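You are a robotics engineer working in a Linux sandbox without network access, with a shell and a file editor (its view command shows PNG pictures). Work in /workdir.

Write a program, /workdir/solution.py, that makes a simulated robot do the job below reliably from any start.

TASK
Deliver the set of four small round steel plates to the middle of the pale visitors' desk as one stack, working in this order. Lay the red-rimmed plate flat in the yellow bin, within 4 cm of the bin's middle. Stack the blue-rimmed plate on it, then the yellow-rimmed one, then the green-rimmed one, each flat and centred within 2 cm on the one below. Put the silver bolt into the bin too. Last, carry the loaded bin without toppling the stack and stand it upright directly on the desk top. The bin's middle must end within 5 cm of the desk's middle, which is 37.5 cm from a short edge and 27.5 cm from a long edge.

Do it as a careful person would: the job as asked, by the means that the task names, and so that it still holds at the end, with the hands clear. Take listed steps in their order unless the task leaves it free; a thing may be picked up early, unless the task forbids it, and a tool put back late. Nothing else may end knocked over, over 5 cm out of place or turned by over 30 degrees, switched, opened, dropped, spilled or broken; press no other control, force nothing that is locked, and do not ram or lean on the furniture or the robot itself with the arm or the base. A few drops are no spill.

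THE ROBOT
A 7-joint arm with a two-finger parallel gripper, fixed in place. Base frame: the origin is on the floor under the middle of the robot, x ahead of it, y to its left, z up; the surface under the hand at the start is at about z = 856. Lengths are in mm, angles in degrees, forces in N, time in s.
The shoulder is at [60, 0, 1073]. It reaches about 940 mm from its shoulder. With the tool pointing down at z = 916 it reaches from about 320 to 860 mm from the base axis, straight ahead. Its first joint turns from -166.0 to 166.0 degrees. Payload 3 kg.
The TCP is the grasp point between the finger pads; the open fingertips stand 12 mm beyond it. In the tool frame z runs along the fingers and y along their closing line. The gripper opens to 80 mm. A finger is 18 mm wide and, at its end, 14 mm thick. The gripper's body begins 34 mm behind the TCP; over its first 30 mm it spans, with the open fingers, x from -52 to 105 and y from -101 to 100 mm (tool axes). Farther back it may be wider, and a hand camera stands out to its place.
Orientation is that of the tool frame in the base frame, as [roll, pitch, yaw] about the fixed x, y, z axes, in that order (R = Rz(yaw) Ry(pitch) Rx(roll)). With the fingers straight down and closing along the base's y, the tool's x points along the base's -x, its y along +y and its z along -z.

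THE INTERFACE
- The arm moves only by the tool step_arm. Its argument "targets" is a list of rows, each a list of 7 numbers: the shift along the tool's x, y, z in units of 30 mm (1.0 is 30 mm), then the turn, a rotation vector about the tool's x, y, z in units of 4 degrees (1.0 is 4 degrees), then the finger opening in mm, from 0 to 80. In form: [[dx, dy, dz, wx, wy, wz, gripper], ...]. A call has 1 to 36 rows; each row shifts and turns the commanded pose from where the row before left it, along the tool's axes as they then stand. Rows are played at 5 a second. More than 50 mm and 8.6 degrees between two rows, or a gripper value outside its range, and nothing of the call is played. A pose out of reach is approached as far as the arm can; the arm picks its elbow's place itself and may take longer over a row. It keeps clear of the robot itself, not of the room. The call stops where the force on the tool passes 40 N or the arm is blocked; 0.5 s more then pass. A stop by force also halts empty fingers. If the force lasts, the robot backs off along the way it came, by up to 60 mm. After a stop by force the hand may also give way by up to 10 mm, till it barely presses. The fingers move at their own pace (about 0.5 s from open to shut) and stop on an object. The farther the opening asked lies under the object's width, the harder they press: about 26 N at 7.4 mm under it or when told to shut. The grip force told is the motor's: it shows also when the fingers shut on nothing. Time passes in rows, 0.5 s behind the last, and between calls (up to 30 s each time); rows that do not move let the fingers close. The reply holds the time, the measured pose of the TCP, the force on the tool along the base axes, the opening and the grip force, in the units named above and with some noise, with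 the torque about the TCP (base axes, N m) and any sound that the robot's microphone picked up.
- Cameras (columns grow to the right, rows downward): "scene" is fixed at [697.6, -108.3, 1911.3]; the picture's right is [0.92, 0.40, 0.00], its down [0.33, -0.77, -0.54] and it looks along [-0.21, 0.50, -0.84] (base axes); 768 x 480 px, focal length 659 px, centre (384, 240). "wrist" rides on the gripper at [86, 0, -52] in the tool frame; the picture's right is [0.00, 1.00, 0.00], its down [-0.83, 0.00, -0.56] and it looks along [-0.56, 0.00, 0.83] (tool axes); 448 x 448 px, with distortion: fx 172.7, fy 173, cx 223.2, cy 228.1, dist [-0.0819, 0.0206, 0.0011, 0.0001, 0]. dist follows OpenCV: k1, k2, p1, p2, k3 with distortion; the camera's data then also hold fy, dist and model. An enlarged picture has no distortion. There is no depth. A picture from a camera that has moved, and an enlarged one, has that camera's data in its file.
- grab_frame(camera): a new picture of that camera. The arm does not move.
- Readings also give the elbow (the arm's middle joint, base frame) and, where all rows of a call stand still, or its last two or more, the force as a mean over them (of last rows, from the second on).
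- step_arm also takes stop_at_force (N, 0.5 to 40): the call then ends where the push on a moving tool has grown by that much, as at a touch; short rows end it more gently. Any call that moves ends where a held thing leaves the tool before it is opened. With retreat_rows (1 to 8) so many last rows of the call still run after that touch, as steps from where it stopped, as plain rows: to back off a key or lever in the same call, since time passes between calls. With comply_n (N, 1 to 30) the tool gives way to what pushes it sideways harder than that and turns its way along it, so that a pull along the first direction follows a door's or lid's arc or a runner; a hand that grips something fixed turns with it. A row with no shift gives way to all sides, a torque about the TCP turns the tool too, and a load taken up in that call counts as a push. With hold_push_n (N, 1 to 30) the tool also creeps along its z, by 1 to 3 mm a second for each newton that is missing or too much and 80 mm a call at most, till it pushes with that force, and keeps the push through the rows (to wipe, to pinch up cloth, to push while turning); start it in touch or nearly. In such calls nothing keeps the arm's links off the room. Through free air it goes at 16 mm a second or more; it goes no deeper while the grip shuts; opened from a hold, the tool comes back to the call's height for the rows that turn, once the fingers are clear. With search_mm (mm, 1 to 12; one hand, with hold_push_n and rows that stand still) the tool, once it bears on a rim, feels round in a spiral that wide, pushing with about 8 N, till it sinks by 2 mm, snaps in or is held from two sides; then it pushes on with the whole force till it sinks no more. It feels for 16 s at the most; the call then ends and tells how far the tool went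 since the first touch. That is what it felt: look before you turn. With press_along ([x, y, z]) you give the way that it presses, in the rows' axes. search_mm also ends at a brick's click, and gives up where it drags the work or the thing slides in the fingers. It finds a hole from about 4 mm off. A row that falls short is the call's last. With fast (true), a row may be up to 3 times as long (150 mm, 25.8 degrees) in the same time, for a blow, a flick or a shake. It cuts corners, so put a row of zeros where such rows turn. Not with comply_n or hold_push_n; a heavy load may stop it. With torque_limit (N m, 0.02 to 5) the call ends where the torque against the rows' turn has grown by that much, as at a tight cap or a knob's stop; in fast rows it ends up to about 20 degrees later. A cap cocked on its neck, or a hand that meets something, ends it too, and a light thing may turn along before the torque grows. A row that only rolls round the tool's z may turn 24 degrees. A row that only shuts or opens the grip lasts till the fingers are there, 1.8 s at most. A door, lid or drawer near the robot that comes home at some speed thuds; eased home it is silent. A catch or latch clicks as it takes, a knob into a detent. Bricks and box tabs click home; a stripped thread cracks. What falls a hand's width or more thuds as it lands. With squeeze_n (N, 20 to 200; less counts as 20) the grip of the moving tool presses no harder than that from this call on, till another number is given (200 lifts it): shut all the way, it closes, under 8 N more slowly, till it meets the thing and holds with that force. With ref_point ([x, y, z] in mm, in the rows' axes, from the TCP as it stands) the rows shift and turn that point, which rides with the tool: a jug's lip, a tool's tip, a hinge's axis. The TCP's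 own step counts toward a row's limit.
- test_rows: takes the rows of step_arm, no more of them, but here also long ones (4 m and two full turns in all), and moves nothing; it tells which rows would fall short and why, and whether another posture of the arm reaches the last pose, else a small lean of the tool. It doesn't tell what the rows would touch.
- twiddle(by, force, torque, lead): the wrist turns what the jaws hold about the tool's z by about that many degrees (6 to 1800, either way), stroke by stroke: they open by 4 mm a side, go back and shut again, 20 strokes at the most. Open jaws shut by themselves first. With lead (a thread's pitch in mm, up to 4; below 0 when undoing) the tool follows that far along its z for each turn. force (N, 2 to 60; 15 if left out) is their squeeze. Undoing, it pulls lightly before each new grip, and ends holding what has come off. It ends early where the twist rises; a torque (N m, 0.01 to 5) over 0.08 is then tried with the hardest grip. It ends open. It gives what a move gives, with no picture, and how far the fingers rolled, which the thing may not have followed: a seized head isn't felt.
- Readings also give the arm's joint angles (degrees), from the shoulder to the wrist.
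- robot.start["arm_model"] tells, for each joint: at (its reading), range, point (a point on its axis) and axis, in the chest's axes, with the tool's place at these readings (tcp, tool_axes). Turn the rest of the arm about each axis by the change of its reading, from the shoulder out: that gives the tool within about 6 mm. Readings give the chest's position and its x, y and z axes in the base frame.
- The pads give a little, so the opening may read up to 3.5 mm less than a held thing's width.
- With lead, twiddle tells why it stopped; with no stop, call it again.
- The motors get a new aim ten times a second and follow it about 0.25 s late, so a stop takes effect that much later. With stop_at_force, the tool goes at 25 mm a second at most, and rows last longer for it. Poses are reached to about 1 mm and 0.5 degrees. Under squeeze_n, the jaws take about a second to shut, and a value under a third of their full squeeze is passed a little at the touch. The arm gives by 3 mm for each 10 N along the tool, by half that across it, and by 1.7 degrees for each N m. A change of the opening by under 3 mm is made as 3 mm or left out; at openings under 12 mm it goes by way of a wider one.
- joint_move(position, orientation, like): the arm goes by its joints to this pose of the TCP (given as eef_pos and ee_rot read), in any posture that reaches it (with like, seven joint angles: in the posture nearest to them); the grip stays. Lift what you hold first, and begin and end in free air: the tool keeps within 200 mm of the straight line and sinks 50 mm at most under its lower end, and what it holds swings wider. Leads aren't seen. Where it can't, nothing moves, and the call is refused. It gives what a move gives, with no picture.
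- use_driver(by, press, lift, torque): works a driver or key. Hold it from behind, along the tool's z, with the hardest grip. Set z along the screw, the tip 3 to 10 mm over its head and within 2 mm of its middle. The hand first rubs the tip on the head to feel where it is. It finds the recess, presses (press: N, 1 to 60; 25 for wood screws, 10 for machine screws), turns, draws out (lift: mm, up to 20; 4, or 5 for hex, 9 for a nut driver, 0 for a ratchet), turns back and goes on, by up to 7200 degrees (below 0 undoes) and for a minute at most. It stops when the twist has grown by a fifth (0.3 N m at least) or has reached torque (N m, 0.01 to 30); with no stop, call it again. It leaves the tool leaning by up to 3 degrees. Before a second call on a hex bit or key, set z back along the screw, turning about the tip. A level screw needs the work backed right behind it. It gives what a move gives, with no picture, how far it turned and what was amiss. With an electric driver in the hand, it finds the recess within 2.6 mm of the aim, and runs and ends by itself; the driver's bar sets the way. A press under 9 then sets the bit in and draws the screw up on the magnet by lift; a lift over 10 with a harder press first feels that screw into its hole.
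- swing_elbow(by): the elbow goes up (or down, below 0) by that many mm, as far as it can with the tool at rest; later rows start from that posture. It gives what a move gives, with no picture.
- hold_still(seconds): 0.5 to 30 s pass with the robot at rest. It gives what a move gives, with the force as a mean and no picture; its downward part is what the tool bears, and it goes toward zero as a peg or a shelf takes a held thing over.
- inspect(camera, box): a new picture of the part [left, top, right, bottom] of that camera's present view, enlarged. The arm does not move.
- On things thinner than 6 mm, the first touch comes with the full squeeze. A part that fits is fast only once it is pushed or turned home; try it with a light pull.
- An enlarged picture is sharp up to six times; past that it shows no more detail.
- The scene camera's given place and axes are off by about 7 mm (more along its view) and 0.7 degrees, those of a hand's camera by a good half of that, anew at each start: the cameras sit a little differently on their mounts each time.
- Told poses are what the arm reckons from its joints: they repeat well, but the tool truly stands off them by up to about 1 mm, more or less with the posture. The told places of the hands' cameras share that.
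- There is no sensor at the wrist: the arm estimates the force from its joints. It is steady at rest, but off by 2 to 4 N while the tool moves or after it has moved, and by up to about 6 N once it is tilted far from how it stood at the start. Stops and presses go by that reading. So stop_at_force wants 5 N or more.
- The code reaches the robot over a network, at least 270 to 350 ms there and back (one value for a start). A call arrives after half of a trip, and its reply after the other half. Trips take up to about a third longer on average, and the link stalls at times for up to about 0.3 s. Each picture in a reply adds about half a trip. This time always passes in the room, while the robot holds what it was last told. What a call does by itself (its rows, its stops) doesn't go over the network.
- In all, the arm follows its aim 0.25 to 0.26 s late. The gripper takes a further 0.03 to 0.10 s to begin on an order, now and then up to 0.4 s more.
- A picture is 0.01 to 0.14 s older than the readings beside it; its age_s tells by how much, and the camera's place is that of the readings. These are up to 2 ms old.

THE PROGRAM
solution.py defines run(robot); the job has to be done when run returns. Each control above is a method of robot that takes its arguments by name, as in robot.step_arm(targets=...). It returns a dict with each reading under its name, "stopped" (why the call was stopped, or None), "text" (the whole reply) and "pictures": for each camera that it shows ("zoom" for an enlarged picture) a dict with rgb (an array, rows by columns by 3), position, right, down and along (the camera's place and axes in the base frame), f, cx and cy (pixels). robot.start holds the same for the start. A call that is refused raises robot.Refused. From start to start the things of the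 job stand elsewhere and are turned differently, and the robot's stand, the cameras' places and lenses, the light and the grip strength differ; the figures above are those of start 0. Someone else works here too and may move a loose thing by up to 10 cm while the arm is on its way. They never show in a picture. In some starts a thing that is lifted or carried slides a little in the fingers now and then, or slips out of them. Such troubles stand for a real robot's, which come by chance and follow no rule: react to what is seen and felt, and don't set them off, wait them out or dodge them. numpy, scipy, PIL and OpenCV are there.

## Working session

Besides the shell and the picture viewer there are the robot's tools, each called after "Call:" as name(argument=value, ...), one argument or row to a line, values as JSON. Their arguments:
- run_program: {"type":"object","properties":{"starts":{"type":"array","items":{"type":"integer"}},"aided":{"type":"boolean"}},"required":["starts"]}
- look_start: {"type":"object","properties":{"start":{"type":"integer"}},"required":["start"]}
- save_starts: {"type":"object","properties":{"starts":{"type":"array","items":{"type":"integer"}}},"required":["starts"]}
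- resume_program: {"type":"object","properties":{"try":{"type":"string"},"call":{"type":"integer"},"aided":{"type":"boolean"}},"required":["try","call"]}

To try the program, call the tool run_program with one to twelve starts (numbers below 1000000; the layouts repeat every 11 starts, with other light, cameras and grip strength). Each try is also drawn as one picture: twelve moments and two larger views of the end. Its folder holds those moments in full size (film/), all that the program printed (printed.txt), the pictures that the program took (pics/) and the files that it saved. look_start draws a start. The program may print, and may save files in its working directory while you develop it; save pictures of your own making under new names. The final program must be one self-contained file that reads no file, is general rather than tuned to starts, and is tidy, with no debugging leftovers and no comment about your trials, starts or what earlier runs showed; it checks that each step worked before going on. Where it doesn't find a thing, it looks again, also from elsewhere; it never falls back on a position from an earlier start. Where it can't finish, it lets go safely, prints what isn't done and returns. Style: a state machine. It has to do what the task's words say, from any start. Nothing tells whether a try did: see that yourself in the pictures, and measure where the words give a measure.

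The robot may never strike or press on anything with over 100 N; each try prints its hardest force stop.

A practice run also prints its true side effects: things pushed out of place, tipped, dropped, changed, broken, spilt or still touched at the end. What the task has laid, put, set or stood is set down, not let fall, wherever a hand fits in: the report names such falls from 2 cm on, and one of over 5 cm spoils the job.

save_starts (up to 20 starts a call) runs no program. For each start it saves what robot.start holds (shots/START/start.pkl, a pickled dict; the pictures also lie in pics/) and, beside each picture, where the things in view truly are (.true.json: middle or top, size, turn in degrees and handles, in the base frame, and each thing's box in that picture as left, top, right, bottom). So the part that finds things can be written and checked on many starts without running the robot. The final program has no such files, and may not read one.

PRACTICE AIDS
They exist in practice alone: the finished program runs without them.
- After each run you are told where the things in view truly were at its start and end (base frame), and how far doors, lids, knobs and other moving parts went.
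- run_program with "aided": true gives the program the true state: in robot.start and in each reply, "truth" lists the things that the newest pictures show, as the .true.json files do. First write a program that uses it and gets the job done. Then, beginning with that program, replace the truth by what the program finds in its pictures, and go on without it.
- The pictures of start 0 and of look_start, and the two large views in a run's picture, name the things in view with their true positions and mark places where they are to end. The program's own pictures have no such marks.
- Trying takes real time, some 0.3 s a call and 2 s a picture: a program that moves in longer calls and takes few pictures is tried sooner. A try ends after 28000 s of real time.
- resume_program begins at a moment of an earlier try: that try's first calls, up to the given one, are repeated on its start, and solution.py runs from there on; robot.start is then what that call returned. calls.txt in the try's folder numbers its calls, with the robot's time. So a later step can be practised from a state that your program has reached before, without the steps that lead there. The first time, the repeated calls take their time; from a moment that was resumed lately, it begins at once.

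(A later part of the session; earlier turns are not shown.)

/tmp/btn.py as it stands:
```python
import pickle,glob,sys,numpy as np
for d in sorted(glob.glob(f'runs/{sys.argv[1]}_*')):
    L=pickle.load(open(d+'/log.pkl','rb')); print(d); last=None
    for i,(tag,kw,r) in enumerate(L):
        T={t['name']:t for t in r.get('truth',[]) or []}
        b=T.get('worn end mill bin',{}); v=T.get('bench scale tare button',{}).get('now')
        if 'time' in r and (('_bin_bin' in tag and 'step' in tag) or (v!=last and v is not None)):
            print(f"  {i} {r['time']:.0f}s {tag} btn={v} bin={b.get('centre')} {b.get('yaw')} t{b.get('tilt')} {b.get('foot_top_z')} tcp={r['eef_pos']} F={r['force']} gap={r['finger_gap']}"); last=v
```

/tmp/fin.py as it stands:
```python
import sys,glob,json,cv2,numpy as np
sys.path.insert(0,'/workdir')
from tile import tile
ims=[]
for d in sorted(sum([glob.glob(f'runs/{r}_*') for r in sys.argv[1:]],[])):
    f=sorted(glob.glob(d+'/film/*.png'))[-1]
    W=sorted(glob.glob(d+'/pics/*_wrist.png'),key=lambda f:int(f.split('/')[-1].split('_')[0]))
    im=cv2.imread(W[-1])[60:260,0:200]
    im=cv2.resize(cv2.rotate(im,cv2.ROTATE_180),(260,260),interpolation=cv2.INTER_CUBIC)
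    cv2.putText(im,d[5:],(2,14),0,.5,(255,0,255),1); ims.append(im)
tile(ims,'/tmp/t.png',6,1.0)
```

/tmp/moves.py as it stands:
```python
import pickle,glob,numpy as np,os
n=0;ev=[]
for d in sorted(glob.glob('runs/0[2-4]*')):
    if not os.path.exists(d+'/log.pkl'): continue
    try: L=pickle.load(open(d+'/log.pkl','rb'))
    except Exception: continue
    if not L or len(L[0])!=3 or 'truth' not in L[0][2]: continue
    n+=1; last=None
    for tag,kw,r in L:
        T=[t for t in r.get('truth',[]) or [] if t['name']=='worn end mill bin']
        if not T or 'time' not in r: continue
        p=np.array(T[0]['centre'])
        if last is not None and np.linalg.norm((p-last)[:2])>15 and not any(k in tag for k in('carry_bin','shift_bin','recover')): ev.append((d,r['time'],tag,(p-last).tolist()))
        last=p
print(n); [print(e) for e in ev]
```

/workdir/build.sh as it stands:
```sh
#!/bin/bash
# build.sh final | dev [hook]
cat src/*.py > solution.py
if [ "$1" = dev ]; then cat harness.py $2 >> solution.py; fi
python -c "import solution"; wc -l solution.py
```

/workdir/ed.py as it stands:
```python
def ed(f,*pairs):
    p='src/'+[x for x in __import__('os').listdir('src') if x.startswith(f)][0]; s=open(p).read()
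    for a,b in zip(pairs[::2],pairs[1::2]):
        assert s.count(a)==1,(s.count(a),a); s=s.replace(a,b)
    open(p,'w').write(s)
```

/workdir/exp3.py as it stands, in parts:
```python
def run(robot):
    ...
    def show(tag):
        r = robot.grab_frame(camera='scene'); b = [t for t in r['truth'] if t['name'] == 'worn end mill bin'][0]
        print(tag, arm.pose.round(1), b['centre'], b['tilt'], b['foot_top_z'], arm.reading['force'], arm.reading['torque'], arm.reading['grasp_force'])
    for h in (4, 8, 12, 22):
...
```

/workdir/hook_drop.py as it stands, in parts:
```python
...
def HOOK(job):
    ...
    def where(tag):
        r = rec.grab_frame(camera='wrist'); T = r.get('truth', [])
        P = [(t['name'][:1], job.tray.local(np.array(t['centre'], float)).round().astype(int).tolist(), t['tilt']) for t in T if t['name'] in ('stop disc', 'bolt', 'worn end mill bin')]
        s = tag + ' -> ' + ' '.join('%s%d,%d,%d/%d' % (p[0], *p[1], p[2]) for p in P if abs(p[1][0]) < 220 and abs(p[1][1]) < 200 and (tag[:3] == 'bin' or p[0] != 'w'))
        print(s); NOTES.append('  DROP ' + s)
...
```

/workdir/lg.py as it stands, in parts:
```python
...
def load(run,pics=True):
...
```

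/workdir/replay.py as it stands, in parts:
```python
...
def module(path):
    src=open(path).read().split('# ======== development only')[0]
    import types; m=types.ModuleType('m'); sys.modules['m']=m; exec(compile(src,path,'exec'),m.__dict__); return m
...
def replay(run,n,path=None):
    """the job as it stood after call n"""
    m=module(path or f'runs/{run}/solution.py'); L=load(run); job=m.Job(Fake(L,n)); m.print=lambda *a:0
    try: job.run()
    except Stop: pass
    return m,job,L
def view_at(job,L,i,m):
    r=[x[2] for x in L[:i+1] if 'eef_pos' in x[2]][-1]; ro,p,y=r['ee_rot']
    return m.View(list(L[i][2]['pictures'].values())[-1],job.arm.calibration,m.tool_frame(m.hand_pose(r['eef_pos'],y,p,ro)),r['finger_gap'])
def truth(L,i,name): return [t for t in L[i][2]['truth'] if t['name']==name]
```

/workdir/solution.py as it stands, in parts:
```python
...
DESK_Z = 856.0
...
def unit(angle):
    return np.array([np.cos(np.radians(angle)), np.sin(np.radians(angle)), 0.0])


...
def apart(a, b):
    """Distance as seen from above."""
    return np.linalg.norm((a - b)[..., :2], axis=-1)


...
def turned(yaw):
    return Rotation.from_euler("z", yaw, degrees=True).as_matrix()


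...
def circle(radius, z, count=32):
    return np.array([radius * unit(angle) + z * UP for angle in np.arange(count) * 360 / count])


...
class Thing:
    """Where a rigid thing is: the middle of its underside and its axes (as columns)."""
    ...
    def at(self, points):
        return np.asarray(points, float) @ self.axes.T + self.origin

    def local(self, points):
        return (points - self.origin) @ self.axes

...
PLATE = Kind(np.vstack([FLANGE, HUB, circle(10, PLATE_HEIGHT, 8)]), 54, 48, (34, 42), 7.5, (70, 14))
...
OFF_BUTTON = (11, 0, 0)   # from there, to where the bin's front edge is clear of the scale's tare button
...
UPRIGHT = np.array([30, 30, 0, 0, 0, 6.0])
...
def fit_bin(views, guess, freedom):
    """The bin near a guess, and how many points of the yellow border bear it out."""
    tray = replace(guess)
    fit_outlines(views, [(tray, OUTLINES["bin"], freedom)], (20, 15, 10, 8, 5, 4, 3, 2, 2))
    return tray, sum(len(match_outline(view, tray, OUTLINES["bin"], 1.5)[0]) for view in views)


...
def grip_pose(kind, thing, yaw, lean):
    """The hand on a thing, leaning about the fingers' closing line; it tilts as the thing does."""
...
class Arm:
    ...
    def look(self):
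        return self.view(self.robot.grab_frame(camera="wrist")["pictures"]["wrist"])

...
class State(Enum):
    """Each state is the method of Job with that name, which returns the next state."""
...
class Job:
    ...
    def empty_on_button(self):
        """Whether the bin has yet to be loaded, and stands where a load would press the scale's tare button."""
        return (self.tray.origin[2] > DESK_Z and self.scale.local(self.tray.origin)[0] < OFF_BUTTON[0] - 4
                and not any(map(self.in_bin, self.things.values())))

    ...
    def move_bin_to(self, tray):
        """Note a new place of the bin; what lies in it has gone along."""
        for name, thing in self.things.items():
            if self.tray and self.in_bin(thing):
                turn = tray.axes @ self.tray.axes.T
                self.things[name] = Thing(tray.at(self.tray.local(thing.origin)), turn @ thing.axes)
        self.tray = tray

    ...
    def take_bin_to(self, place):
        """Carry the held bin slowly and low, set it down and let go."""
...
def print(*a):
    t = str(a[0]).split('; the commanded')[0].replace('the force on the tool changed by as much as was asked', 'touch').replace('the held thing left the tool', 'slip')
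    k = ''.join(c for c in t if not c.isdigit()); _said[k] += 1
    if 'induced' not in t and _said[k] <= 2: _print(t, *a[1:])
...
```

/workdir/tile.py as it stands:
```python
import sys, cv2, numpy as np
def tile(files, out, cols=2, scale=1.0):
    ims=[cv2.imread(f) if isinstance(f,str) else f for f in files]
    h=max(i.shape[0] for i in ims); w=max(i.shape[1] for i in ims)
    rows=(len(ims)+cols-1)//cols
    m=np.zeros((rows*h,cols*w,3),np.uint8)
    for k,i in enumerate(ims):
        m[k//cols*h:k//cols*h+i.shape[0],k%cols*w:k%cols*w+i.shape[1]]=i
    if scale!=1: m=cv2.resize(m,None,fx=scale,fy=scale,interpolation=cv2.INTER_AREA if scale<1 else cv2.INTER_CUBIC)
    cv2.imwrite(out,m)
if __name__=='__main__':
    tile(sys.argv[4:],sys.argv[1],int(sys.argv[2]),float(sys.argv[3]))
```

```bash
cd /workdir && python3 - <<'E'
from ed import ed
ed('a',
"OFF_BUTTON = (11, 0, 0)   # from there, to where the bin's front edge is clear of the scale's tare button",
"LOADING_PLACE = (13, 0, 0)   # of the bin on the scale; its front edge is clear of the tare button there",
"WALL_WIDTHS = (1.2, 7)\n",
"WALL_WIDTHS = (1.2, 7)\nWALL_FLARE = Rotation.from_euler(\"x\", -3, degrees=True).as_matrix()\n")
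ed('c',
'''def stand_bin(views, guess, may_lean):''',
'''def follow_bin(views, last):
    """The same for a bin that may have been moved by a hand's width; its last place is favoured."""
    shifts = np.vstack([circle(40, 0, 6), circle(80, 0, 12)])
    fits = [fit_bin(views, replace(last, origin=last.origin + shift), UPRIGHT) for shift in shifts]
    fits = [fit_bin(views, last, UPRIGHT)] + [(tray, 0.85 * support) for tray, support in fits]
    return max(fits, key=lambda fit: fit[1])


def stand_bin(views, guess, may_lean):''')
ed('e',
'''    def empty_on_button(self):
        """Whether the bin has yet to be loaded, and stands where a load would press the scale's tare button."""
        return (self.tray.origin[2] > DESK_Z and self.scale.local(self.tray.origin)[0] < OFF_BUTTON[0] - 4
                and not any(map(self.in_bin, self.things.values())))
''','''    def needs_shifting(self):
        """Whether the bin is empty, and stands on the scale's tare button or over the scale's edge."""
        return (self.tray.origin[2] > DESK_Z and apart(self.tray.origin, self.scale.at(LOADING_PLACE)) > 6
                and not any(map(self.in_bin, self.things.values())))
''',
"not self.empty_on_button()","not self.needs_shifting()",
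'''        """Set the empty bin back on the scale, so that its load won't press the tare button."""
        self.take_bin_to(Thing(self.scale.at(OFF_BUTTON), self.scale.axes))''',
'''        """Stand the empty bin where its load won't press the scale's tare button."""
        self.take_bin_to(Thing(self.scale.at(LOADING_PLACE), self.scale.axes))''',
'''        return grip_pose(replace(PLATE, tips=-12), Thing(tray.at(self.handle), tray.axes), tray.yaw + 180, 0)''',
'''        wall = Thing(tray.at(self.handle), tray.axes @ WALL_FLARE)
        return grip_pose(replace(PLATE, tips=-12), wall, tray.yaw + 180, 0)''',
'''        tray = stand_bin(views, self.tray, may_lean="bin" in self.fallen)
        if tray is None:
            return State.SURVEY
        self.move_bin_to(tray)
        if not''','''        tray = stand_bin(views, follow_bin(views, self.tray)[0], may_lean="bin" in self.fallen)
        if tray is None:
            return State.SURVEY
        self.move_bin_to(tray)
        if not''',
'''        tray, support = fit_bin([self.arm.look()], self.tray, UPRIGHT)
        if support < 150 or apart(tray.origin, self.tray.origin) > 7:
''','''        tray, support = follow_bin([self.arm.look()], self.tray)
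        if support < 150 or apart(tray.origin, self.tray.origin) > 7:
            self.fallen.add("bin")
''',
"# what has slipped from the hand; it is taken up again wherever it lies",
"# what has slipped or strayed; it is taken up again wherever it lies")
E
./build.sh dev; cat lg.py | head -20; cat > /tmp/fb.py <<'E'
import sys,glob,time,numpy as np
sys.path.insert(0,'/workdir')
from replay import *
from multiprocessing import Pool
def one(run):
    try:
        L=load(run); m=module('solution.py')
        first=[i for i,x in enumerate(L) if x[0].startswith('grab_frame:inspect')][0]
        m0,job,_=replay(run,first)
    except BaseException as e: return run,'ERR %r'%e
    rng=np.random.default_rng(1); out=[]
    G=[i for i,x in enumerate(L) if x[0].startswith('grab_frame:grip_bin')]
    I=[i for i,x in enumerate(L) if x[0].startswith('grab_frame:inspect')]
    sets=[('grip',[i]) for i in G[:1]+G[-1:]]+[('insp',I[:2]),('insp',I[6:8])]
    for kind,idx in sets:
        views=[view_at(job,L,i,m) for i in idx]; T=truth(L,idx[0],'worn end mill bin')
        if not T or T[0]['tilt']>1: continue
        T=T[0]; true=m.Thing(np.array([*T['centre'][:2],T['foot_top_z'][0]],float),m.turned(T['yaw']+90))
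        t0=time.process_time(); t,s=m.follow_bin(views,true); dt=time.process_time()-t0
        rival=max([s2 for t2,s2 in [m.fit_bin(views,m.replace(true,origin=true.origin+sh),m.UPRIGHT) for sh in np.vstack([m.circle(40,0,6),m.circle(80,0,12)])] if m.apart(t2.origin,t.origin)>7]+[0])
        bad=miss=oldmiss=0
        for k in range(10):
            g=m.replace(true,origin=true.origin+rng.uniform(20,100)*m.unit(rng.uniform(0,360)))
            t2,s2=m.follow_bin(views,g); bad+=m.apart(t2.origin,t.origin)>5; miss+=m.apart(t2.origin,g.origin)<7 and s2>=150
        out.append(f"{kind} e{m.apart(t.origin,true.origin):.0f} s{s:.0f} r{rival} bad{bad} miss{miss} {dt:.1f}s")
    return run,' | '.join(out)
runs=[r[5:] for r in sorted(glob.glob('runs/041_*')+glob.glob('runs/043_*')+glob.glob('runs/040_*'))]
with Pool(4) as p:
    for r in p.imap(one,runs): print(*r,flush=True)
E
OMP_NUM_THREADS=1 timeout 560 python3 /tmp/fb.py
```

```text
1536 solution.py
import glob,pickle,sys,cv2,numpy as np
from tile import tile
def load(run,pics=True):
    L=pickle.load(open(f'runs/{run}/log.pkl','rb'))
    F=sorted(glob.glob(f'runs/{run}/pics/*.png'),key=lambda f:(int(f.split('/')[-1].split('_')[0]),f))
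    if L[0][2].get('time',0)>1: L[0][2].pop('pictures',None); F=F[-sum(len(r.get('pictures',{})) for _,_,r in L):]
    for i,(tag,kw,r) in enumerate(L):
        for k,c in sorted(r.get('pictures',{}).items()):
            f=F.pop(0); assert k in f,(k,f)
            if pics: c['rgb']=cv2.imread(f)[...,::-1].copy()
    return L
if __name__=='__main__':
    # lg.py run calls|prefix cols scale
    ims=[]
    for run in sys.argv[1].split(','):
        for i,(tag,kw,r) in enumerate(load(run)):
            if any((p.isdigit() and int(p)==i) or ('-' in p and int(p.split('-')[0])<=i<=int(p.split('-')[1])) or tag.startswith(p) for p in sys.argv[2].split(',')):
                for k,c in r.get('pictures',{}).items():
                    im=cv2.resize(np.ascontiguousarray(c['rgb'][...,::-1]),(448,448),interpolation=cv2.INTER_AREA); cv2.putText(im,'%s %d %s'%(run[9:],i,tag.split(':')[-1]),(4,14),0,.5,(255,0,255),1); ims.append(im)
    tile(ims,'/tmp/t.png',int(sys.argv[3]),float(sys.argv[4]))
040_start107 grip e3 s707 r427 bad0 miss0 0.4s | grip e3 s707 r427 bad0 miss0 0.5s | insp e1 s839 r359 bad0 miss0 0.6s | insp e2 s860 r386 bad0 miss0 0.7s
040_start111 grip e2 s744 r434 bad0 miss0 0.4s | grip e2 s744 r434 bad0 miss0 0.4s | insp e0 s834 r351 bad0 miss0 0.6s | insp e1 s887 r397 bad0 miss0 0.7s
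041_start107 grip e3 s726 r453 bad0 miss0 0.4s | grip e3 s726 r453 bad0 miss0 0.4s | insp e1 s840 r353 bad0 miss0 0.6s | insp e2 s839 r346 bad0 miss0 0.7s
041_start38 grip e2 s752 r449 bad0 miss0 0.4s | grip e2 s752 r449 bad0 miss0 0.4s | insp e1 s834 r351 bad0 miss0 0.6s | insp e1 s820 r331 bad0 miss0 0.6s
041_start66 grip e1 s732 r447 bad0 miss0 0.5s | grip e1 s732 r447 bad0 miss0 0.4s | insp e1 s861 r369 bad0 miss0 0.6s | insp e1 s869 r369 bad0 miss0 0.6s
041_start67 grip e2 s749 r439 bad0 miss0 0.4s | grip e2 s749 r439 bad0 miss0 0.4s | insp e1 s967 r477 bad0 miss0 0.6s | insp e1 s983 r417 bad0 miss0 0.6s
041_start68 grip e1 s758 r447 bad0 miss0 0.4s | grip e1 s758 r447 bad0 miss0 0.4s | insp e1 s887 r386 bad0 miss0 0.6s | insp e1 s934 r451 bad0 miss0 0.6s
041_start69 grip e2 s740 r470 bad0 miss0 0.4s | grip e2 s740 r470 bad0 miss0 0.5s | insp e1 s893 r381 bad0 miss0 0.7s | insp e1 s924 r416 bad0 miss0 0.7s
041_start70 grip e4 s632 r486 bad0 miss0 0.4s | grip e4 s632 r486 bad0 miss0 0.5s | insp e2 s897 r374 bad0 miss0 0.6s | insp e2 s900 r405 bad0 miss0 0.7s
041_start72 grip e1 s733 r445 bad0 miss0 0.4s | grip e1 s733 r445 bad0 miss0 0.4s | insp e1 s921 r379 bad0 miss0 0.6s | insp e1 s924 r371 bad0 miss0 0.6s
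041_start73 grip e2 s708 r454 bad0 miss0 0.4s | grip e2 s708 r454 bad0 miss0 0.4s | insp e1 s916 r380 bad0 miss0 0.6s | insp e1 s826 r394 bad0 miss0 0.7s
041_start75 grip e2 s727 r454 bad0 miss0 0.4s | grip e2 s727 r454 bad0 miss0 0.4s | insp e1 s953 r403 bad0 miss0 0.6s | insp e1 s951 r410 bad0 miss0 0.6s
041_start76 grip e2 s810 r452 bad0 miss0 0.4s | grip e2 s810 r452 bad0 miss0 0.4s | insp e1 s860 r345 bad0 miss0 0.5s | insp e1 s903 r412 bad0 miss0 0.6s
043_start0 grip e1 s759 r426 bad0 miss0 0.3s | grip e0 s747 r447 bad0 miss0 0.4s | insp e1 s918 r376 bad0 miss0 0.5s | insp e1 s953 r491 bad0 miss0 0.6s
043_start3 grip e2 s760 r444 bad0 miss0 0.3s | grip e1 s768 r429 bad0 miss0 0.4s | insp e2 s861 r428 bad0 miss0 0.5s | insp e2 s904 r480 bad0 miss0 0.6s
043_start6 grip e1 s740 r440 bad0 miss0 0.3s | grip e1 s739 r440 bad0 miss0 0.4s | insp e1 s864 r427 bad0 miss0 0.5s | insp e1 s896 r473 bad0 miss0 0.6s
043_start8 grip e0 s551 r281 bad0 miss0 0.3s | grip e1 s739 r432 bad0 miss0 0.3s | insp e0 s880 r439 bad0 miss0 0.5s | insp e0 s884 r408 bad0 miss0 0.5s
```

Call:
run_program(
  starts=[11,12,13,14,15,16,17,18,19,20,21],
  aided=true,
)

```text
start 11: the program ran to its end; ended at 311 s after 181 calls; force stops 0; side effects: none; picture: runs/044_start11/film.png
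truly, at the start (base frame, mm): stop disc middle [349.0, 530.0, 862.0], turned -151.0 degrees; mill bin top [708.0, 371.0, 879.0], turned -45.0 degrees; stop disc middle [515.0, 582.0, 862.0], turned -4.0 degrees; stop disc middle [413.0, 246.0, 862.0], turned -5.0 degrees; stop disc middle [496.0, 282.0, 862.0], turned 147.0 degrees; bolt middle [430.0, 438.0, 865.0], turned 142.0 degrees; worn end mill bin middle [709.0, 371.0, 910.0], turned -45.0 degrees; visitor counter top [536.0, 519.0, 856.0], turned -64.0 degrees; potted plant middle [282.0, 633.0, 933.0], turned -45.0 degrees
truly, at the end (base frame, mm): stop disc middle [513.0, 515.0, 866.0], turned -172.0 degrees; mill bin top [540.0, 521.0, 860.0], turned -45.0 degrees; stop disc middle [512.0, 516.0, 878.0], turned -11.0 degrees; stop disc middle [513.0, 515.0, 890.0], turned -5.0 degrees; stop disc middle [513.0, 516.0, 902.0], turned 147.0 degrees; bolt middle [525.0, 457.0, 869.0], turned 134.0 degrees; worn end mill bin middle [540.0, 521.0, 891.0], turned -45.0 degrees; visitor counter top [536.0, 519.0, 856.0], turned -64.0 degrees; potted plant middle [282.0, 633.0, 933.0], turned -45.0 degrees; bench scale middle [696.0, 358.0, 865.0], turned -45.0 degrees; leaflet box middle [575.0, 780.0, 886.0], turned -64.0 degrees; bench scale tare button middle [674.0, 258.0, 875.0], slid to -0.0 (shut 0.0, open 2.0); bowl of dried flowers middle [325.0, 771.0, 911.0], turned -45.0 degrees
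truly, parts that move: bench scale tare button slides from 0 (shut) to 2 (open) mm: 0.2 at the start, -0 to 0.4 on the way, -0 at the end
carry (red): stopped in row 8: slip
Done: the loaded bin stands at the desk's middle.
308 s ?red _red _blu _yel _gre _bol

start 12: the program ran to its end; ended at 358 s after 205 calls; force stops 0; side effects: none; picture: runs/044_start12/film.png
truly, at the start (base frame, mm): stop disc middle [292.0, 520.0, 862.0], turned 52.0 degrees; mill bin top [668.0, 340.0, 879.0], turned -45.0 degrees; stop disc middle [553.0, 414.0, 862.0], turned 119.0 degrees; stop disc middle [371.0, 226.0, 862.0], turned -158.0 degrees; stop disc middle [453.0, 97.0, 862.0], turned 23.0 degrees; bolt middle [693.0, 614.0, 865.0], turned -90.0 degrees; worn end mill bin middle [669.0, 340.0, 910.0], turned -45.0 degrees; visitor counter top [501.0, 484.0, 856.0], turned -64.0 degrees
truly, at the end (base frame, mm): stop disc middle [479.0, 480.0, 866.0], turned 38.0 degrees; mill bin top [506.0, 486.0, 860.0], turned -44.0 degrees; stop disc middle [480.0, 480.0, 878.0], turned 112.0 degrees; stop disc middle [481.0, 481.0, 890.0], turned -157.0 degrees; stop disc middle [480.0, 481.0, 902.0], turned 23.0 degrees; bolt middle [492.0, 422.0, 869.0], turned 134.0 degrees; worn end mill bin middle [506.0, 486.0, 891.0], turned -44.0 degrees; visitor counter top [501.0, 484.0, 856.0], turned -64.0 degrees; potted plant middle [241.0, 603.0, 933.0], turned -45.0 degrees; bench scale middle [655.0, 327.0, 865.0], turned -45.0 degrees; bench scale tare button middle [633.0, 228.0, 875.0], slid to -0.0 (shut 0.0, open 2.0); leaflet box middle [540.0, 745.0, 886.0], turned -64.0 degrees; bowl of dried flowers middle [285.0, 740.0, 911.0],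 turned -45.0 degrees
truly, parts that move: bench scale tare button slides from 0 (shut) to 2 (open) mm: 0.2 at the start, -0 to 0.2 on the way, -0 at the end
Done: the loaded bin stands at the desk's middle.
354 s _red _red _blu _yel _gre _bol _bol

start 13: the program ran to its end; ended at 286 s after 165 calls; force stops 0; side effects: none; picture: runs/044_start13/film.png
truly, at the start (base frame, mm): stop disc middle [584.0, 437.0, 862.0], turned -76.0 degrees; mill bin top [723.0, 285.0, 879.0], turned -45.0 degrees; stop disc middle [501.0, 321.0, 862.0], turned -58.0 degrees; stop disc middle [436.0, 175.0, 862.0], turned -40.0 degrees; stop disc middle [402.0, 262.0, 862.0], turned 9.0 degrees; bolt middle [657.0, 529.0, 865.0], turned 106.0 degrees; worn end mill bin middle [724.0, 286.0, 910.0], turned -45.0 degrees; visitor counter top [501.0, 484.0, 856.0], turned -64.0 degrees
truly, at the end (base frame, mm): stop disc middle [476.0, 485.0, 866.0], turned -81.0 degrees; mill bin top [505.0, 485.0, 860.0], turned -50.0 degrees; stop disc middle [476.0, 485.0, 878.0], turned -63.0 degrees; stop disc middle [475.0, 486.0, 890.0], turned -46.0 degrees; stop disc middle [474.0, 486.0, 902.0], turned 3.0 degrees; bolt middle [482.0, 425.0, 869.0], turned 129.0 degrees; worn end mill bin middle [505.0, 485.0, 891.0], turned -50.0 degrees; visitor counter top [501.0, 484.0, 856.0], turned -64.0 degrees; potted plant middle [296.0, 548.0, 933.0], turned -45.0 degrees; bowl of dried flowers middle [340.0, 685.0, 911.0], turned -45.0 degrees; leaflet box middle [540.0, 745.0, 886.0], turned -64.0 degrees; bench scale middle [710.0, 273.0, 865.0], turned -45.0 degrees; bench scale tare button middle [689.0, 173.0, 875.0], slid to -0.0 (shut 0.0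, open 2.0)
truly, parts that move: bench scale tare button slides from 0 (shut) to 2 (open) mm: 0.2 at the start, -0 to 0.2 on the way, -0 at the end
Done: the loaded bin stands at the desk's middle.
283 s _red _blu _yel _gre _bol _bol

start 14: the program ran to its end; ended at 330 s after 198 calls; force stops 0; side effects: none; picture: runs/044_start14/film.png
truly, at the start (base frame, mm): stop disc middle [391.0, 353.0, 862.0], turned -22.0 degrees; mill bin top [750.0, 329.0, 879.0], turned -45.0 degrees; stop disc middle [482.0, 589.0, 862.0], turned 117.0 degrees; stop disc middle [499.0, 419.0, 862.0], turned -17.0 degrees; stop disc middle [464.0, 173.0, 862.0], turned -36.0 degrees; bolt middle [605.0, 419.0, 865.0], turned -131.0 degrees; worn end mill bin middle [751.0, 329.0, 910.0], turned -45.0 degrees; visitor counter top [537.0, 519.0, 856.0], turned -64.0 degrees
truly, at the end (base frame, mm): stop disc middle [513.0, 520.0, 866.0], turned -28.0 degrees; mill bin top [541.0, 522.0, 860.0], turned -50.0 degrees; stop disc middle [507.0, 526.0, 878.0], turned 106.0 degrees; stop disc middle [508.0, 525.0, 890.0], turned -19.0 degrees; stop disc middle [506.0, 524.0, 902.0], turned -45.0 degrees; bolt middle [517.0, 462.0, 869.0], turned -51.0 degrees; worn end mill bin middle [541.0, 522.0, 891.0], turned -50.0 degrees; potted plant middle [323.0, 592.0, 933.0], turned -45.0 degrees; bowl of dried flowers middle [367.0, 729.0, 911.0], turned -45.0 degrees; leaflet box middle [575.0, 780.0, 886.0], turned -64.0 degrees; bench scale middle [737.0, 316.0, 865.0], turned -45.0 degrees; bench scale tare button middle [716.0, 216.0, 875.0], slid to -0.0 (shut 0.0, open 2.0)
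truly, parts that move: bench scale tare button slides from 0 (shut) to 2 (open) mm: 0.2 at the start, -0 to 0.2 on the way, -0 at the end
carry (blue): stopped in row 13: slip
Done: the loaded bin stands at the desk's middle.
327 s _red ?blu _blu _yel _gre _bol _bol

start 15: the program ran to its end; ended at 295 s after 171 calls; force stops 0; side effects: none; picture: runs/044_start15/film.png
truly, at the start (base frame, mm): stop disc middle [535.0, 456.0, 862.0], turned -110.0 degrees; mill bin top [669.0, 294.0, 879.0], turned -45.0 degrees; stop disc middle [470.0, 333.0, 862.0], turned 100.0 degrees; stop disc middle [351.0, 348.0, 862.0], turned 3.0 degrees; stop disc middle [470.0, 172.0, 862.0], turned -94.0 degrees; bolt middle [684.0, 489.0, 865.0], turned 77.0 degrees; worn end mill bin middle [669.0, 295.0, 910.0], turned -45.0 degrees; visitor counter top [501.0, 484.0, 856.0], turned -64.0 degrees; potted plant middle [242.0, 556.0, 933.0], turned -45.0 degrees
truly, at the end (base frame, mm): stop disc middle [477.0, 481.0, 866.0], turned -112.0 degrees; mill bin top [506.0, 485.0, 860.0], turned -46.0 degrees; stop disc middle [476.0, 481.0, 878.0], turned 100.0 degrees; stop disc middle [474.0, 480.0, 890.0], turned 3.0 degrees; stop disc middle [473.0, 479.0, 902.0], turned -95.0 degrees; bolt middle [489.0, 420.0, 869.0], turned 133.0 degrees; worn end mill bin middle [506.0, 485.0, 891.0], turned -46.0 degrees; visitor counter top [501.0, 484.0, 856.0], turned -64.0 degrees; potted plant middle [242.0, 556.0, 933.0], turned -45.0 degrees; bowl of dried flowers middle [286.0, 694.0, 911.0], turned -45.0 degrees; bench scale middle [656.0, 281.0, 865.0], turned -45.0 degrees; leaflet box middle [540.0, 745.0, 886.0], turned -64.0 degrees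; bench scale tare button middle [634.0, 182.0, 875.0], slid to -0.0 (shut 0.0, open 2.0)
truly, parts that move: bench scale tare button slides from 0 (shut) to 2 (open) mm: 0.2 at the start, -0 to 0.2 on the way, -0 at the end
Done: the loaded bin stands at the desk's middle.
292 s _red _blu _yel _gre _bol _bol

start 16: the program ran to its end; ended at 264 s after 147 calls; force stops 0; side effects: none; picture: runs/044_start16/film.png
truly, at the start (base frame, mm): stop disc middle [404.0, 520.0, 862.0], turned -50.0 degrees; mill bin top [669.0, 269.0, 879.0], turned -45.0 degrees; stop disc middle [427.0, 340.0, 862.0], turned -24.0 degrees; stop disc middle [470.0, 196.0, 862.0], turned 34.0 degrees; stop disc middle [447.0, 30.0, 862.0], turned 128.0 degrees; bolt middle [561.0, 545.0, 865.0], turned -177.0 degrees; worn end mill bin middle [669.0, 269.0, 910.0], turned -45.0 degrees; visitor counter top [501.0, 413.0, 856.0], turned -64.0 degrees
truly, at the end (base frame, mm): stop disc middle [480.0, 413.0, 866.0], turned -61.0 degrees; mill bin top [506.0, 417.0, 860.0], turned -45.0 degrees; stop disc middle [481.0, 413.0, 878.0], turned -24.0 degrees; stop disc middle [483.0, 414.0, 890.0], turned 14.0 degrees; stop disc middle [484.0, 415.0, 902.0], turned 128.0 degrees; bolt middle [486.0, 359.0, 869.0], turned 133.0 degrees; worn end mill bin middle [506.0, 417.0, 891.0], turned -45.0 degrees; visitor counter top [501.0, 413.0, 856.0], turned -64.0 degrees; potted plant middle [242.0, 531.0, 933.0], turned -45.0 degrees; bench scale middle [656.0, 256.0, 865.0], turned -45.0 degrees; leaflet box middle [540.0, 674.0, 886.0], turned -64.0 degrees; bench scale tare button middle [634.0, 157.0, 875.0], slid to -0.0 (shut 0.0, open 2.0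); bowl of dried flowers middle [285.0, 669.0, 911.0], turned -45.0 degrees
truly, parts that move: bench scale tare button slides from 0 (shut) to 2 (open) mm: 0.2 at the start, -0 to 0.2 on the way, -0 at the end
Done: the loaded bin stands at the desk's middle.
260 s _red _blu _yel _gre _bol

start 17: the program ran to its end; ended at 357 s after 201 calls; force stops 0; side effects: none; picture: runs/044_start17/film.png
truly, at the start (base frame, mm): stop disc middle [270.0, 317.0, 862.0], turned -131.0 degrees; mill bin top [631.0, 256.0, 879.0], turned -45.0 degrees; stop disc middle [404.0, 612.0, 862.0], turned -63.0 degrees; stop disc middle [423.0, 91.0, 862.0], turned -69.0 degrees; stop disc middle [387.0, 289.0, 862.0], turned -44.0 degrees; bolt middle [692.0, 531.0, 865.0], turned -115.0 degrees; worn end mill bin middle [631.0, 257.0, 910.0], turned -45.0 degrees; visitor counter top [466.0, 448.0, 856.0], turned -64.0 degrees; potted plant middle [204.0, 518.0, 933.0], turned -45.0 degrees; bowl of dried flowers middle [248.0, 656.0, 911.0], turned -45.0 degrees
truly, at the end (base frame, mm): stop disc middle [444.0, 444.0, 866.0], turned -140.0 degrees; stop disc middle [444.0, 444.0, 878.0], turned -112.0 degrees; stop disc middle [444.0, 445.0, 890.0], turned -68.0 degrees; stop disc middle [445.0, 444.0, 902.0], turned -39.0 degrees; bolt middle [454.0, 388.0, 869.0], turned -46.0 degrees; worn end mill bin middle [470.0, 449.0, 891.0], turned -45.0 degrees; potted plant middle [204.0, 518.0, 933.0], turned -45.0 degrees; bowl of dried flowers middle [248.0, 656.0, 911.0], turned -45.0 degrees; bench scale middle [618.0, 243.0, 865.0], turned -45.0 degrees; leaflet box middle [504.0, 709.0, 886.0], turned -64.0 degrees; bench scale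 tare button middle [595.0, 144.0, 875.0], slid to -0.0 (shut 0.0, open 2.0)
truly, parts that move: bench scale tare button slides from 0 (shut) to 2 (open) mm: 0.2 at the start, -0 to 0.2 on the way, -0 at the end
carry (green): stopped in row 4: slip
Done: the loaded bin stands at the desk's middle.
353 s _red _blu _yel ?gre _gre _bol _bol

start 18: the program ran to its end; ended at 314 s after 182 calls; force stops 0; side effects: none; picture: runs/044_start18/film.png
truly, at the start (base frame, mm): stop disc middle [411.0, 418.0, 862.0], turned 141.0 degrees; mill bin top [659.0, 284.0, 879.0], turned -45.0 degrees; stop disc middle [501.0, 534.0, 862.0], turned 56.0 degrees; stop disc middle [414.0, 266.0, 862.0], turned 27.0 degrees; stop disc middle [484.0, 181.0, 862.0], turned -127.0 degrees; bolt middle [484.0, 403.0, 865.0], turned -141.0 degrees; worn end mill bin middle [659.0, 285.0, 910.0], turned -45.0 degrees; visitor counter top [501.0, 484.0, 856.0], turned -64.0 degrees; potted plant middle [233.0, 547.0, 933.0], turned -45.0 degrees; bowl of dried flowers middle [276.0, 684.0, 911.0], turned -45.0 degrees
truly, at the end (base frame, mm): stop disc middle [478.0, 479.0, 866.0], turned 142.0 degrees; mill bin top [506.0, 484.0, 860.0], turned -46.0 degrees; stop disc middle [477.0, 480.0, 878.0], turned 67.0 degrees; stop disc middle [477.0, 481.0, 890.0], turned 22.0 degrees; stop disc middle [478.0, 480.0, 902.0], turned -159.0 degrees; bolt middle [491.0, 419.0, 869.0], turned 133.0 degrees; worn end mill bin middle [506.0, 484.0, 891.0], turned -46.0 degrees; visitor counter top [501.0, 484.0, 856.0], turned -64.0 degrees; potted plant middle [233.0, 547.0, 933.0], turned -45.0 degrees; bowl of dried flowers middle [276.0, 684.0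, 911.0], turned -45.0 degrees; bench scale middle [646.0, 272.0, 865.0], turned -45.0 degrees; leaflet box middle [540.0, 745.0, 886.0], turned -64.0 degrees; bench scale tare button middle [624.0, 172.0, 875.0], slid to -0.0 (shut 0.0, open 2.0)
truly, parts that move: bench scale tare button slides from 0 (shut) to 2 (open) mm: 0.2 at the start, -0 to 0.2 on the way, -0 at the end
carry (green): stopped in row 4: slip
Done: the loaded bin stands at the desk's middle.
310 s _red _blu _yel ?gre _gre _bol

start 19: the program ran to its end; ended at 303 s after 171 calls; force stops 0; side effects: none; picture: runs/044_start19/film.png
truly, at the start (base frame, mm): stop disc middle [515.0, 320.0, 862.0], turned -85.0 degrees; mill bin top [756.0, 253.0, 879.0], turned -45.0 degrees; stop disc middle [612.0, 561.0, 862.0], turned -145.0 degrees; stop disc middle [401.0, 248.0, 862.0], turned -24.0 degrees; stop disc middle [581.0, 172.0, 862.0], turned -78.0 degrees; bolt middle [707.0, 567.0, 865.0], turned 153.0 degrees; worn end mill bin middle [756.0, 253.0, 910.0], turned -45.0 degrees; visitor counter top [537.0, 448.0, 856.0], turned -64.0 degrees; potted plant middle [329.0, 515.0, 933.0], turned -45.0 degrees
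truly, at the end (base frame, mm): stop disc middle [513.0, 447.0, 866.0], turned -90.0 degrees; mill bin top [540.0, 450.0, 860.0], turned -49.0 degrees; stop disc middle [512.0, 449.0, 878.0], turned -150.0 degrees; stop disc middle [512.0, 450.0, 890.0], turned -27.0 degrees; stop disc middle [511.0, 451.0, 902.0], turned -116.0 degrees; bolt middle [519.0, 392.0, 869.0], turned 130.0 degrees; worn end mill bin middle [540.0, 450.0, 891.0], turned -49.0 degrees; visitor counter top [537.0, 448.0, 856.0], turned -64.0 degrees; potted plant middle [329.0, 515.0, 933.0], turned -45.0 degrees; bowl of dried flowers middle [373.0, 653.0, 911.0], turned -45.0 degrees; leaflet box middle [575.0, 709.0, 886.0], turned -64.0 degrees; bench scale middle [743.0, 240.0, 865.0], turned -45.0 degrees; bench scale tare button middle [721.0, 140.0, 875.0], slid to -0.0 (shut 0.0, open 2.0)
truly, parts that move: bench scale tare button slides from 0 (shut) to 2 (open) mm: 0.2 at the start, 0 to 0.2 on the way, -0 at the end
Done: the loaded bin stands at the desk's middle.
300 s _red _blu _yel _gre _bol _bol

start 20: the program ran to its end; ended at 258 s after 147 calls; force stops 0; side effects: none; picture: runs/044_start20/film.png
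truly, at the start (base frame, mm): stop disc middle [582.0, 564.0, 862.0], turned -107.0 degrees; mill bin top [728.0, 352.0, 879.0], turned -45.0 degrees; stop disc middle [436.0, 518.0, 862.0], turned 132.0 degrees; stop disc middle [420.0, 222.0, 862.0], turned -63.0 degrees; stop disc middle [396.0, 338.0, 862.0], turned 72.0 degrees; bolt middle [514.0, 616.0, 865.0], turned 105.0 degrees; worn end mill bin middle [728.0, 352.0, 910.0], turned -45.0 degrees; visitor counter top [501.0, 554.0, 856.0], turned -64.0 degrees; bench scale tare button middle [693.0, 239.0, 875.0], slid to 0.2 (shut 0.0, open 2.0)
truly, at the end (base frame, mm): stop disc middle [480.0, 556.0, 866.0], turned -118.0 degrees; stop disc middle [480.0, 556.0, 878.0], turned 98.0 degrees; stop disc middle [480.0, 556.0, 890.0], turned -71.0 degrees; stop disc middle [480.0, 556.0, 902.0], turned 63.0 degrees; bolt middle [486.0, 497.0, 869.0], turned 130.0 degrees; worn end mill bin middle [507.0, 558.0, 891.0], turned -49.0 degrees; potted plant middle [301.0, 614.0, 933.0], turned -45.0 degrees; bowl of dried flowers middle [344.0, 752.0, 911.0], turned -45.0 degrees; leaflet box middle [540.0, 815.0, 886.0], turned -64.0 degrees; bench scale middle [715.0, 339.0, 865.0], turned -45.0 degrees
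truly, parts that move: bench scale tare button slides from 0 (shut) to 2 (open) mm: 0.2 at the start, -0 to 0.2 on the way, -0 at the end
Done: the loaded bin stands at the desk's middle.
255 s _red _blu _yel _gre _bol

start 21: the program ran to its end; ended at 314 s after 181 calls; force stops 0; side effects: none; picture: runs/044_start21/film.png
truly, at the start (base frame, mm): stop disc middle [356.0, 632.0, 862.0], turned 59.0 degrees; mill bin top [672.0, 337.0, 879.0], turned -45.0 degrees; stop disc middle [479.0, 391.0, 862.0], turned -97.0 degrees; stop disc middle [407.0, 175.0, 862.0], turned 128.0 degrees; stop disc middle [509.0, 198.0, 862.0], turned -51.0 degrees; bolt middle [417.0, 525.0, 865.0], turned 79.0 degrees; worn end mill bin middle [672.0, 337.0, 910.0], turned -45.0 degrees; visitor counter top [501.0, 484.0, 856.0], turned -64.0 degrees; bench scale tare button middle [637.0, 224.0, 875.0], slid to 0.2 (shut 0.0, open 2.0); bench scale middle [659.0, 324.0, 865.0], turned -45.0 degrees
truly, at the end (base frame, mm): stop disc middle [478.0, 481.0, 866.0], turned -137.0 degrees; mill bin top [505.0, 486.0, 860.0], turned -46.0 degrees; stop disc middle [477.0, 482.0, 878.0], turned -98.0 degrees; stop disc middle [478.0, 482.0, 890.0], turned 122.0 degrees; stop disc middle [477.0, 482.0, 902.0], turned -52.0 degrees; bolt middle [486.0, 425.0, 869.0], turned 133.0 degrees; worn end mill bin middle [505.0, 486.0, 891.0], turned -46.0 degrees; visitor counter top [501.0, 484.0, 856.0], turned -64.0 degrees; potted plant middle [245.0, 600.0, 933.0], turned -45.0 degrees; bench scale middle [659.0, 324.0, 865.0], turned -45.0 degrees; leaflet box middle [540.0, 745.0, 886.0], turned -64.0 degrees; bench scale tare button middle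 [637.0, 224.0, 875.0], slid to -0.0 (shut 0.0, open 2.0); bowl of dried flowers middle [289.0, 737.0, 911.0], turned -45.0 degrees
truly, parts that move: bench scale tare button slides from 0 (shut) to 2 (open) mm: 0.2 at the start, 0 to 0.2 on the way, -0 at the end
carry (red): stopped in row 5: slip
Done: the loaded bin stands at the desk's middle.
311 s ?red _red _blu _yel _gre _bol
```

```bash
cd /workdir && python3 /tmp/fin.py 044; python3 /tmp/moves.py | grep -v "runs/0[23]"; python3 /tmp/btn.py 044 | grep "carry_bin\|shift_bin\|runs" | awk '{ if ($1 ~ /runs/) printf "\n%s ", $1; else printf "%s%s-%s ", $9,$10,$11 }'; echo; grep -n "blue" runs/044_start14/notes.txt | cut -c1-140 | head -40; grep -c "shift_bin" runs/044_*/notes.txt
```

```text
117
('runs/043_start8', 40.0, 'step_arm:grip_bin_bin', [-17.0, -31.0, 0.0])

runs/044_start11 t1[887.0,-959.0] t0[887.0,-959.0] t0[875.0,-947.0] t0[874.0,-944.0] t0[874.0,-944.0] t0[886.0,-958.0] t1[884.0,-957.0] t0[856.0,-926.0] t0[856.0,-926.0] t0[856.0,-926.0] 
runs/044_start12 t1[887.0,-960.0] t0[874.0,-944.0] t0[874.0,-944.0] t0[874.0,-944.0] t0[874.0,-944.0] t0[884.0,-956.0] t1[886.0,-957.0] t1[874.0,-945.0] t0[874.0,-944.0] t0[874.0,-944.0] t0[886.0,-957.0] t0[885.0,-956.0] t0[856.0,-926.0] t0[856.0,-926.0] t0[856.0,-926.0] 
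runs/044_start13 t1[887.0,-960.0] t1[886.0,-959.0] t0[874.0,-946.0] t0[874.0,-944.0] t0[874.0,-944.0] t1[887.0,-959.0] t0[888.0,-959.0] t0[856.0,-926.0] t0[856.0,-926.0] t0[856.0,-926.0] 
runs/044_start14 t1[887.0,-961.0] t1[887.0,-960.0] t1[874.0,-947.0] t0[874.0,-944.0] t0[874.0,-944.0] t0[885.0,-956.0] t0[887.0,-958.0] t0[856.0,-926.0] t0[856.0,-926.0] t0[856.0,-926.0] 
runs/044_start15 t1[886.0,-959.0] t1[886.0,-961.0] t1[874.0,-946.0] t0[874.0,-944.0] t0[874.0,-944.0] t0[886.0,-956.0] t0[886.0,-957.0] t0[856.0,-926.0] t0[856.0,-926.0] t0[856.0,-926.0] 
runs/044_start16 t1[887.0,-961.0] t0[888.0,-958.0] t1[874.0,-948.0] t0[874.0,-944.0] t0[874.0,-944.0] t0[886.0,-957.0] t0[886.0,-957.0] t0[856.0,-928.0] t0[856.0,-926.0] t0[856.0,-926.0] 
runs/044_start17 t0[874.0,-945.0] t0[874.0,-944.0] t0[874.0,-944.0] t0[874.0,-944.0] t0[874.0,-944.0] t0[887.0,-958.0] t0[887.0,-957.0] t0[856.0,-926.0] t0[856.0,-926.0] t0[856.0,-926.0] 
runs/044_start18 t1[885.0,-959.0] t1[887.0,-960.0] t1[874.0,-947.0] t0[874.0,-944.0] t0[874.0,-944.0] t0[887.0,-957.0] t0[884.0,-955.0] t0[856.0,-927.0] t0[856.0,-926.0] t0[856.0,-926.0] 
runs/044_start19 t1[886.0,-960.0] t1[887.0,-959.0] t1[874.0,-947.0] t0[874.0,-944.0] t0[874.0,-944.0] t0[887.0,-958.0] t0[885.0,-956.0] t0[856.0,-927.0] t0[856.0,-926.0] t0[856.0,-926.0] 
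runs/044_start20 t1[888.0,-961.0] t0[887.0,-959.0] t0[875.0,-947.0] t0[874.0,-944.0] t0[874.0,-944.0] t1[886.0,-959.0] t0[885.0,-957.0] t0[856.0,-928.0] t0[856.0,-926.0] t0[856.0,-926.0] 
runs/044_start21 t1[887.0,-960.0] t1[887.0,-961.0] t0[875.0,-946.0] t0[874.0,-944.0] t0[874.0,-944.0] t0[885.0,-956.0] t0[885.0,-956.0] t0[856.0,-926.0] t0[856.0,-926.0] t0[856.0,-926.0] 
4:    best_fit ('blue', 4, ([480.5, 588.0, 856.0], 0, 0.0), 123.0)
114:  87.4 call 53 approach blue pose [707, 308, 1056, 180, 0, 225] gap 80.1
115:  97.6 call 59 grip blue pose [482, 588, 890, 180, 0, 135] gap 53.9
116: 100.9 call 61 carry blue pose [481, 588, 876, 180, 0, 135] gap 36.4
118: 104.3 call 62 recover blue pose [538, 346, 887, 180, 0, 135] gap 0.0
119: 107.7 call 64 search blue pose [538, 346, 1056, 180, 0, 135] gap 11.9
120:    best_fit ('blue', 3, ([515.5, 376.8, 858.6], 0, 5.7), 181.0)
121:    fit_leaning_plate ('blue', 3, ([515.5, 376.8, 858.6], 0, 5.8), 182.0)
122:    best_fit ('blue', 3, ([515.0, 336.7, 845.9], 13, 39.2), 26.0)
123:    fit_leaning_plate ('blue', 3, ([517.9, 337.2, 845.3], 13, 38.5), 27.0)
124:    best_fit ('blue', 3, ([522.7, 410.5, 845.7], 0, 51.9), 38.0)
125:    fit_leaning_plate ('blue', 3, ([519.5, 411.0, 845.3], 0, 52.0), 37.0)
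126:    best_fit ('blue', 3, ([480.6, 352.1, 851.7], 1, 30.1), 25.0)
127:    fit_leaning_plate ('blue', 3, ([481.6, 350.8, 851.4], 3, 27.3), 25.0)
128:    best_fit ('blue', 3, ([710.5, 232.1, 896.0], 45, 68.0), 0.0)
129:    best_fit ('blue', 3, ([515.3, 376.6, 858.5], -1, 7.2), 221.0)
130:    fit_leaning_plate ('blue', 3, ([515.3, 376.6, 858.4], -1, 6.7), 220.0)
131: 134.4 call 82 inspect blue pose [550, 376, 1056, 180, 0, 359] gap 80.1
155: 146.6 call 88 decide blue pose [707, 307, 1055, 180, 0, 225] gap 80.1
156: 146.6 call 88 approach blue pose [707, 307, 1055, 180, 0, 225] gap 80.1
157: 156.8 call 94 grip blue pose [517, 373, 889, 180, 0, 125] gap 53.9
158: 160.2 call 96 carry blue pose [517, 373, 877, 180, 0, 125] gap 36.8
159: 164.8 call 97 set_down blue pose [731, 333, 918, 180, 0, 135] gap 36.4
160: 167.3 call 99 inspect blue pose [731, 332, 909, 180, 0, 135] gap 48.3
183:    best_fit ('blue', 2, ([724.8, 338.0, 889.9], 0, 0.3), 143.0)
185: 174.7 call 106 decide blue pose [706, 308, 1055, 180, 0, 225] gap 80.1
214:    best_fit ('blue', 2, ([725.6, 338.3, 890.0], 0, 0.0), 9.0)
246:    best_fit ('blue', 2, ([725.4, 338.6, 890.0], 0, 0.0), 8.0)
279:    best_fit ('blue', 2, ([725.6, 338.4, 890.0], 0, 0.0), 8.0)
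312:    best_fit ('blue', 2, ([725.4, 338.5, 890.0], 0, 0.0), 10.0)
362:    best_fit ('blue', 2, ([506.9, 526.4, 872.0], 0, 0.0), 19.0)
runs/044_start11/notes.txt:1
runs/044_start12/notes.txt:2
runs/044_start13/notes.txt:1
runs/044_start14/notes.txt:1
runs/044_start15/notes.txt:1
runs/044_start16/notes.txt:1
runs/044_start17/notes.txt:1
runs/044_start18/notes.txt:1
runs/044_start19/notes.txt:1
runs/044_start20/notes.txt:1
runs/044_start21/notes.txt:1
```

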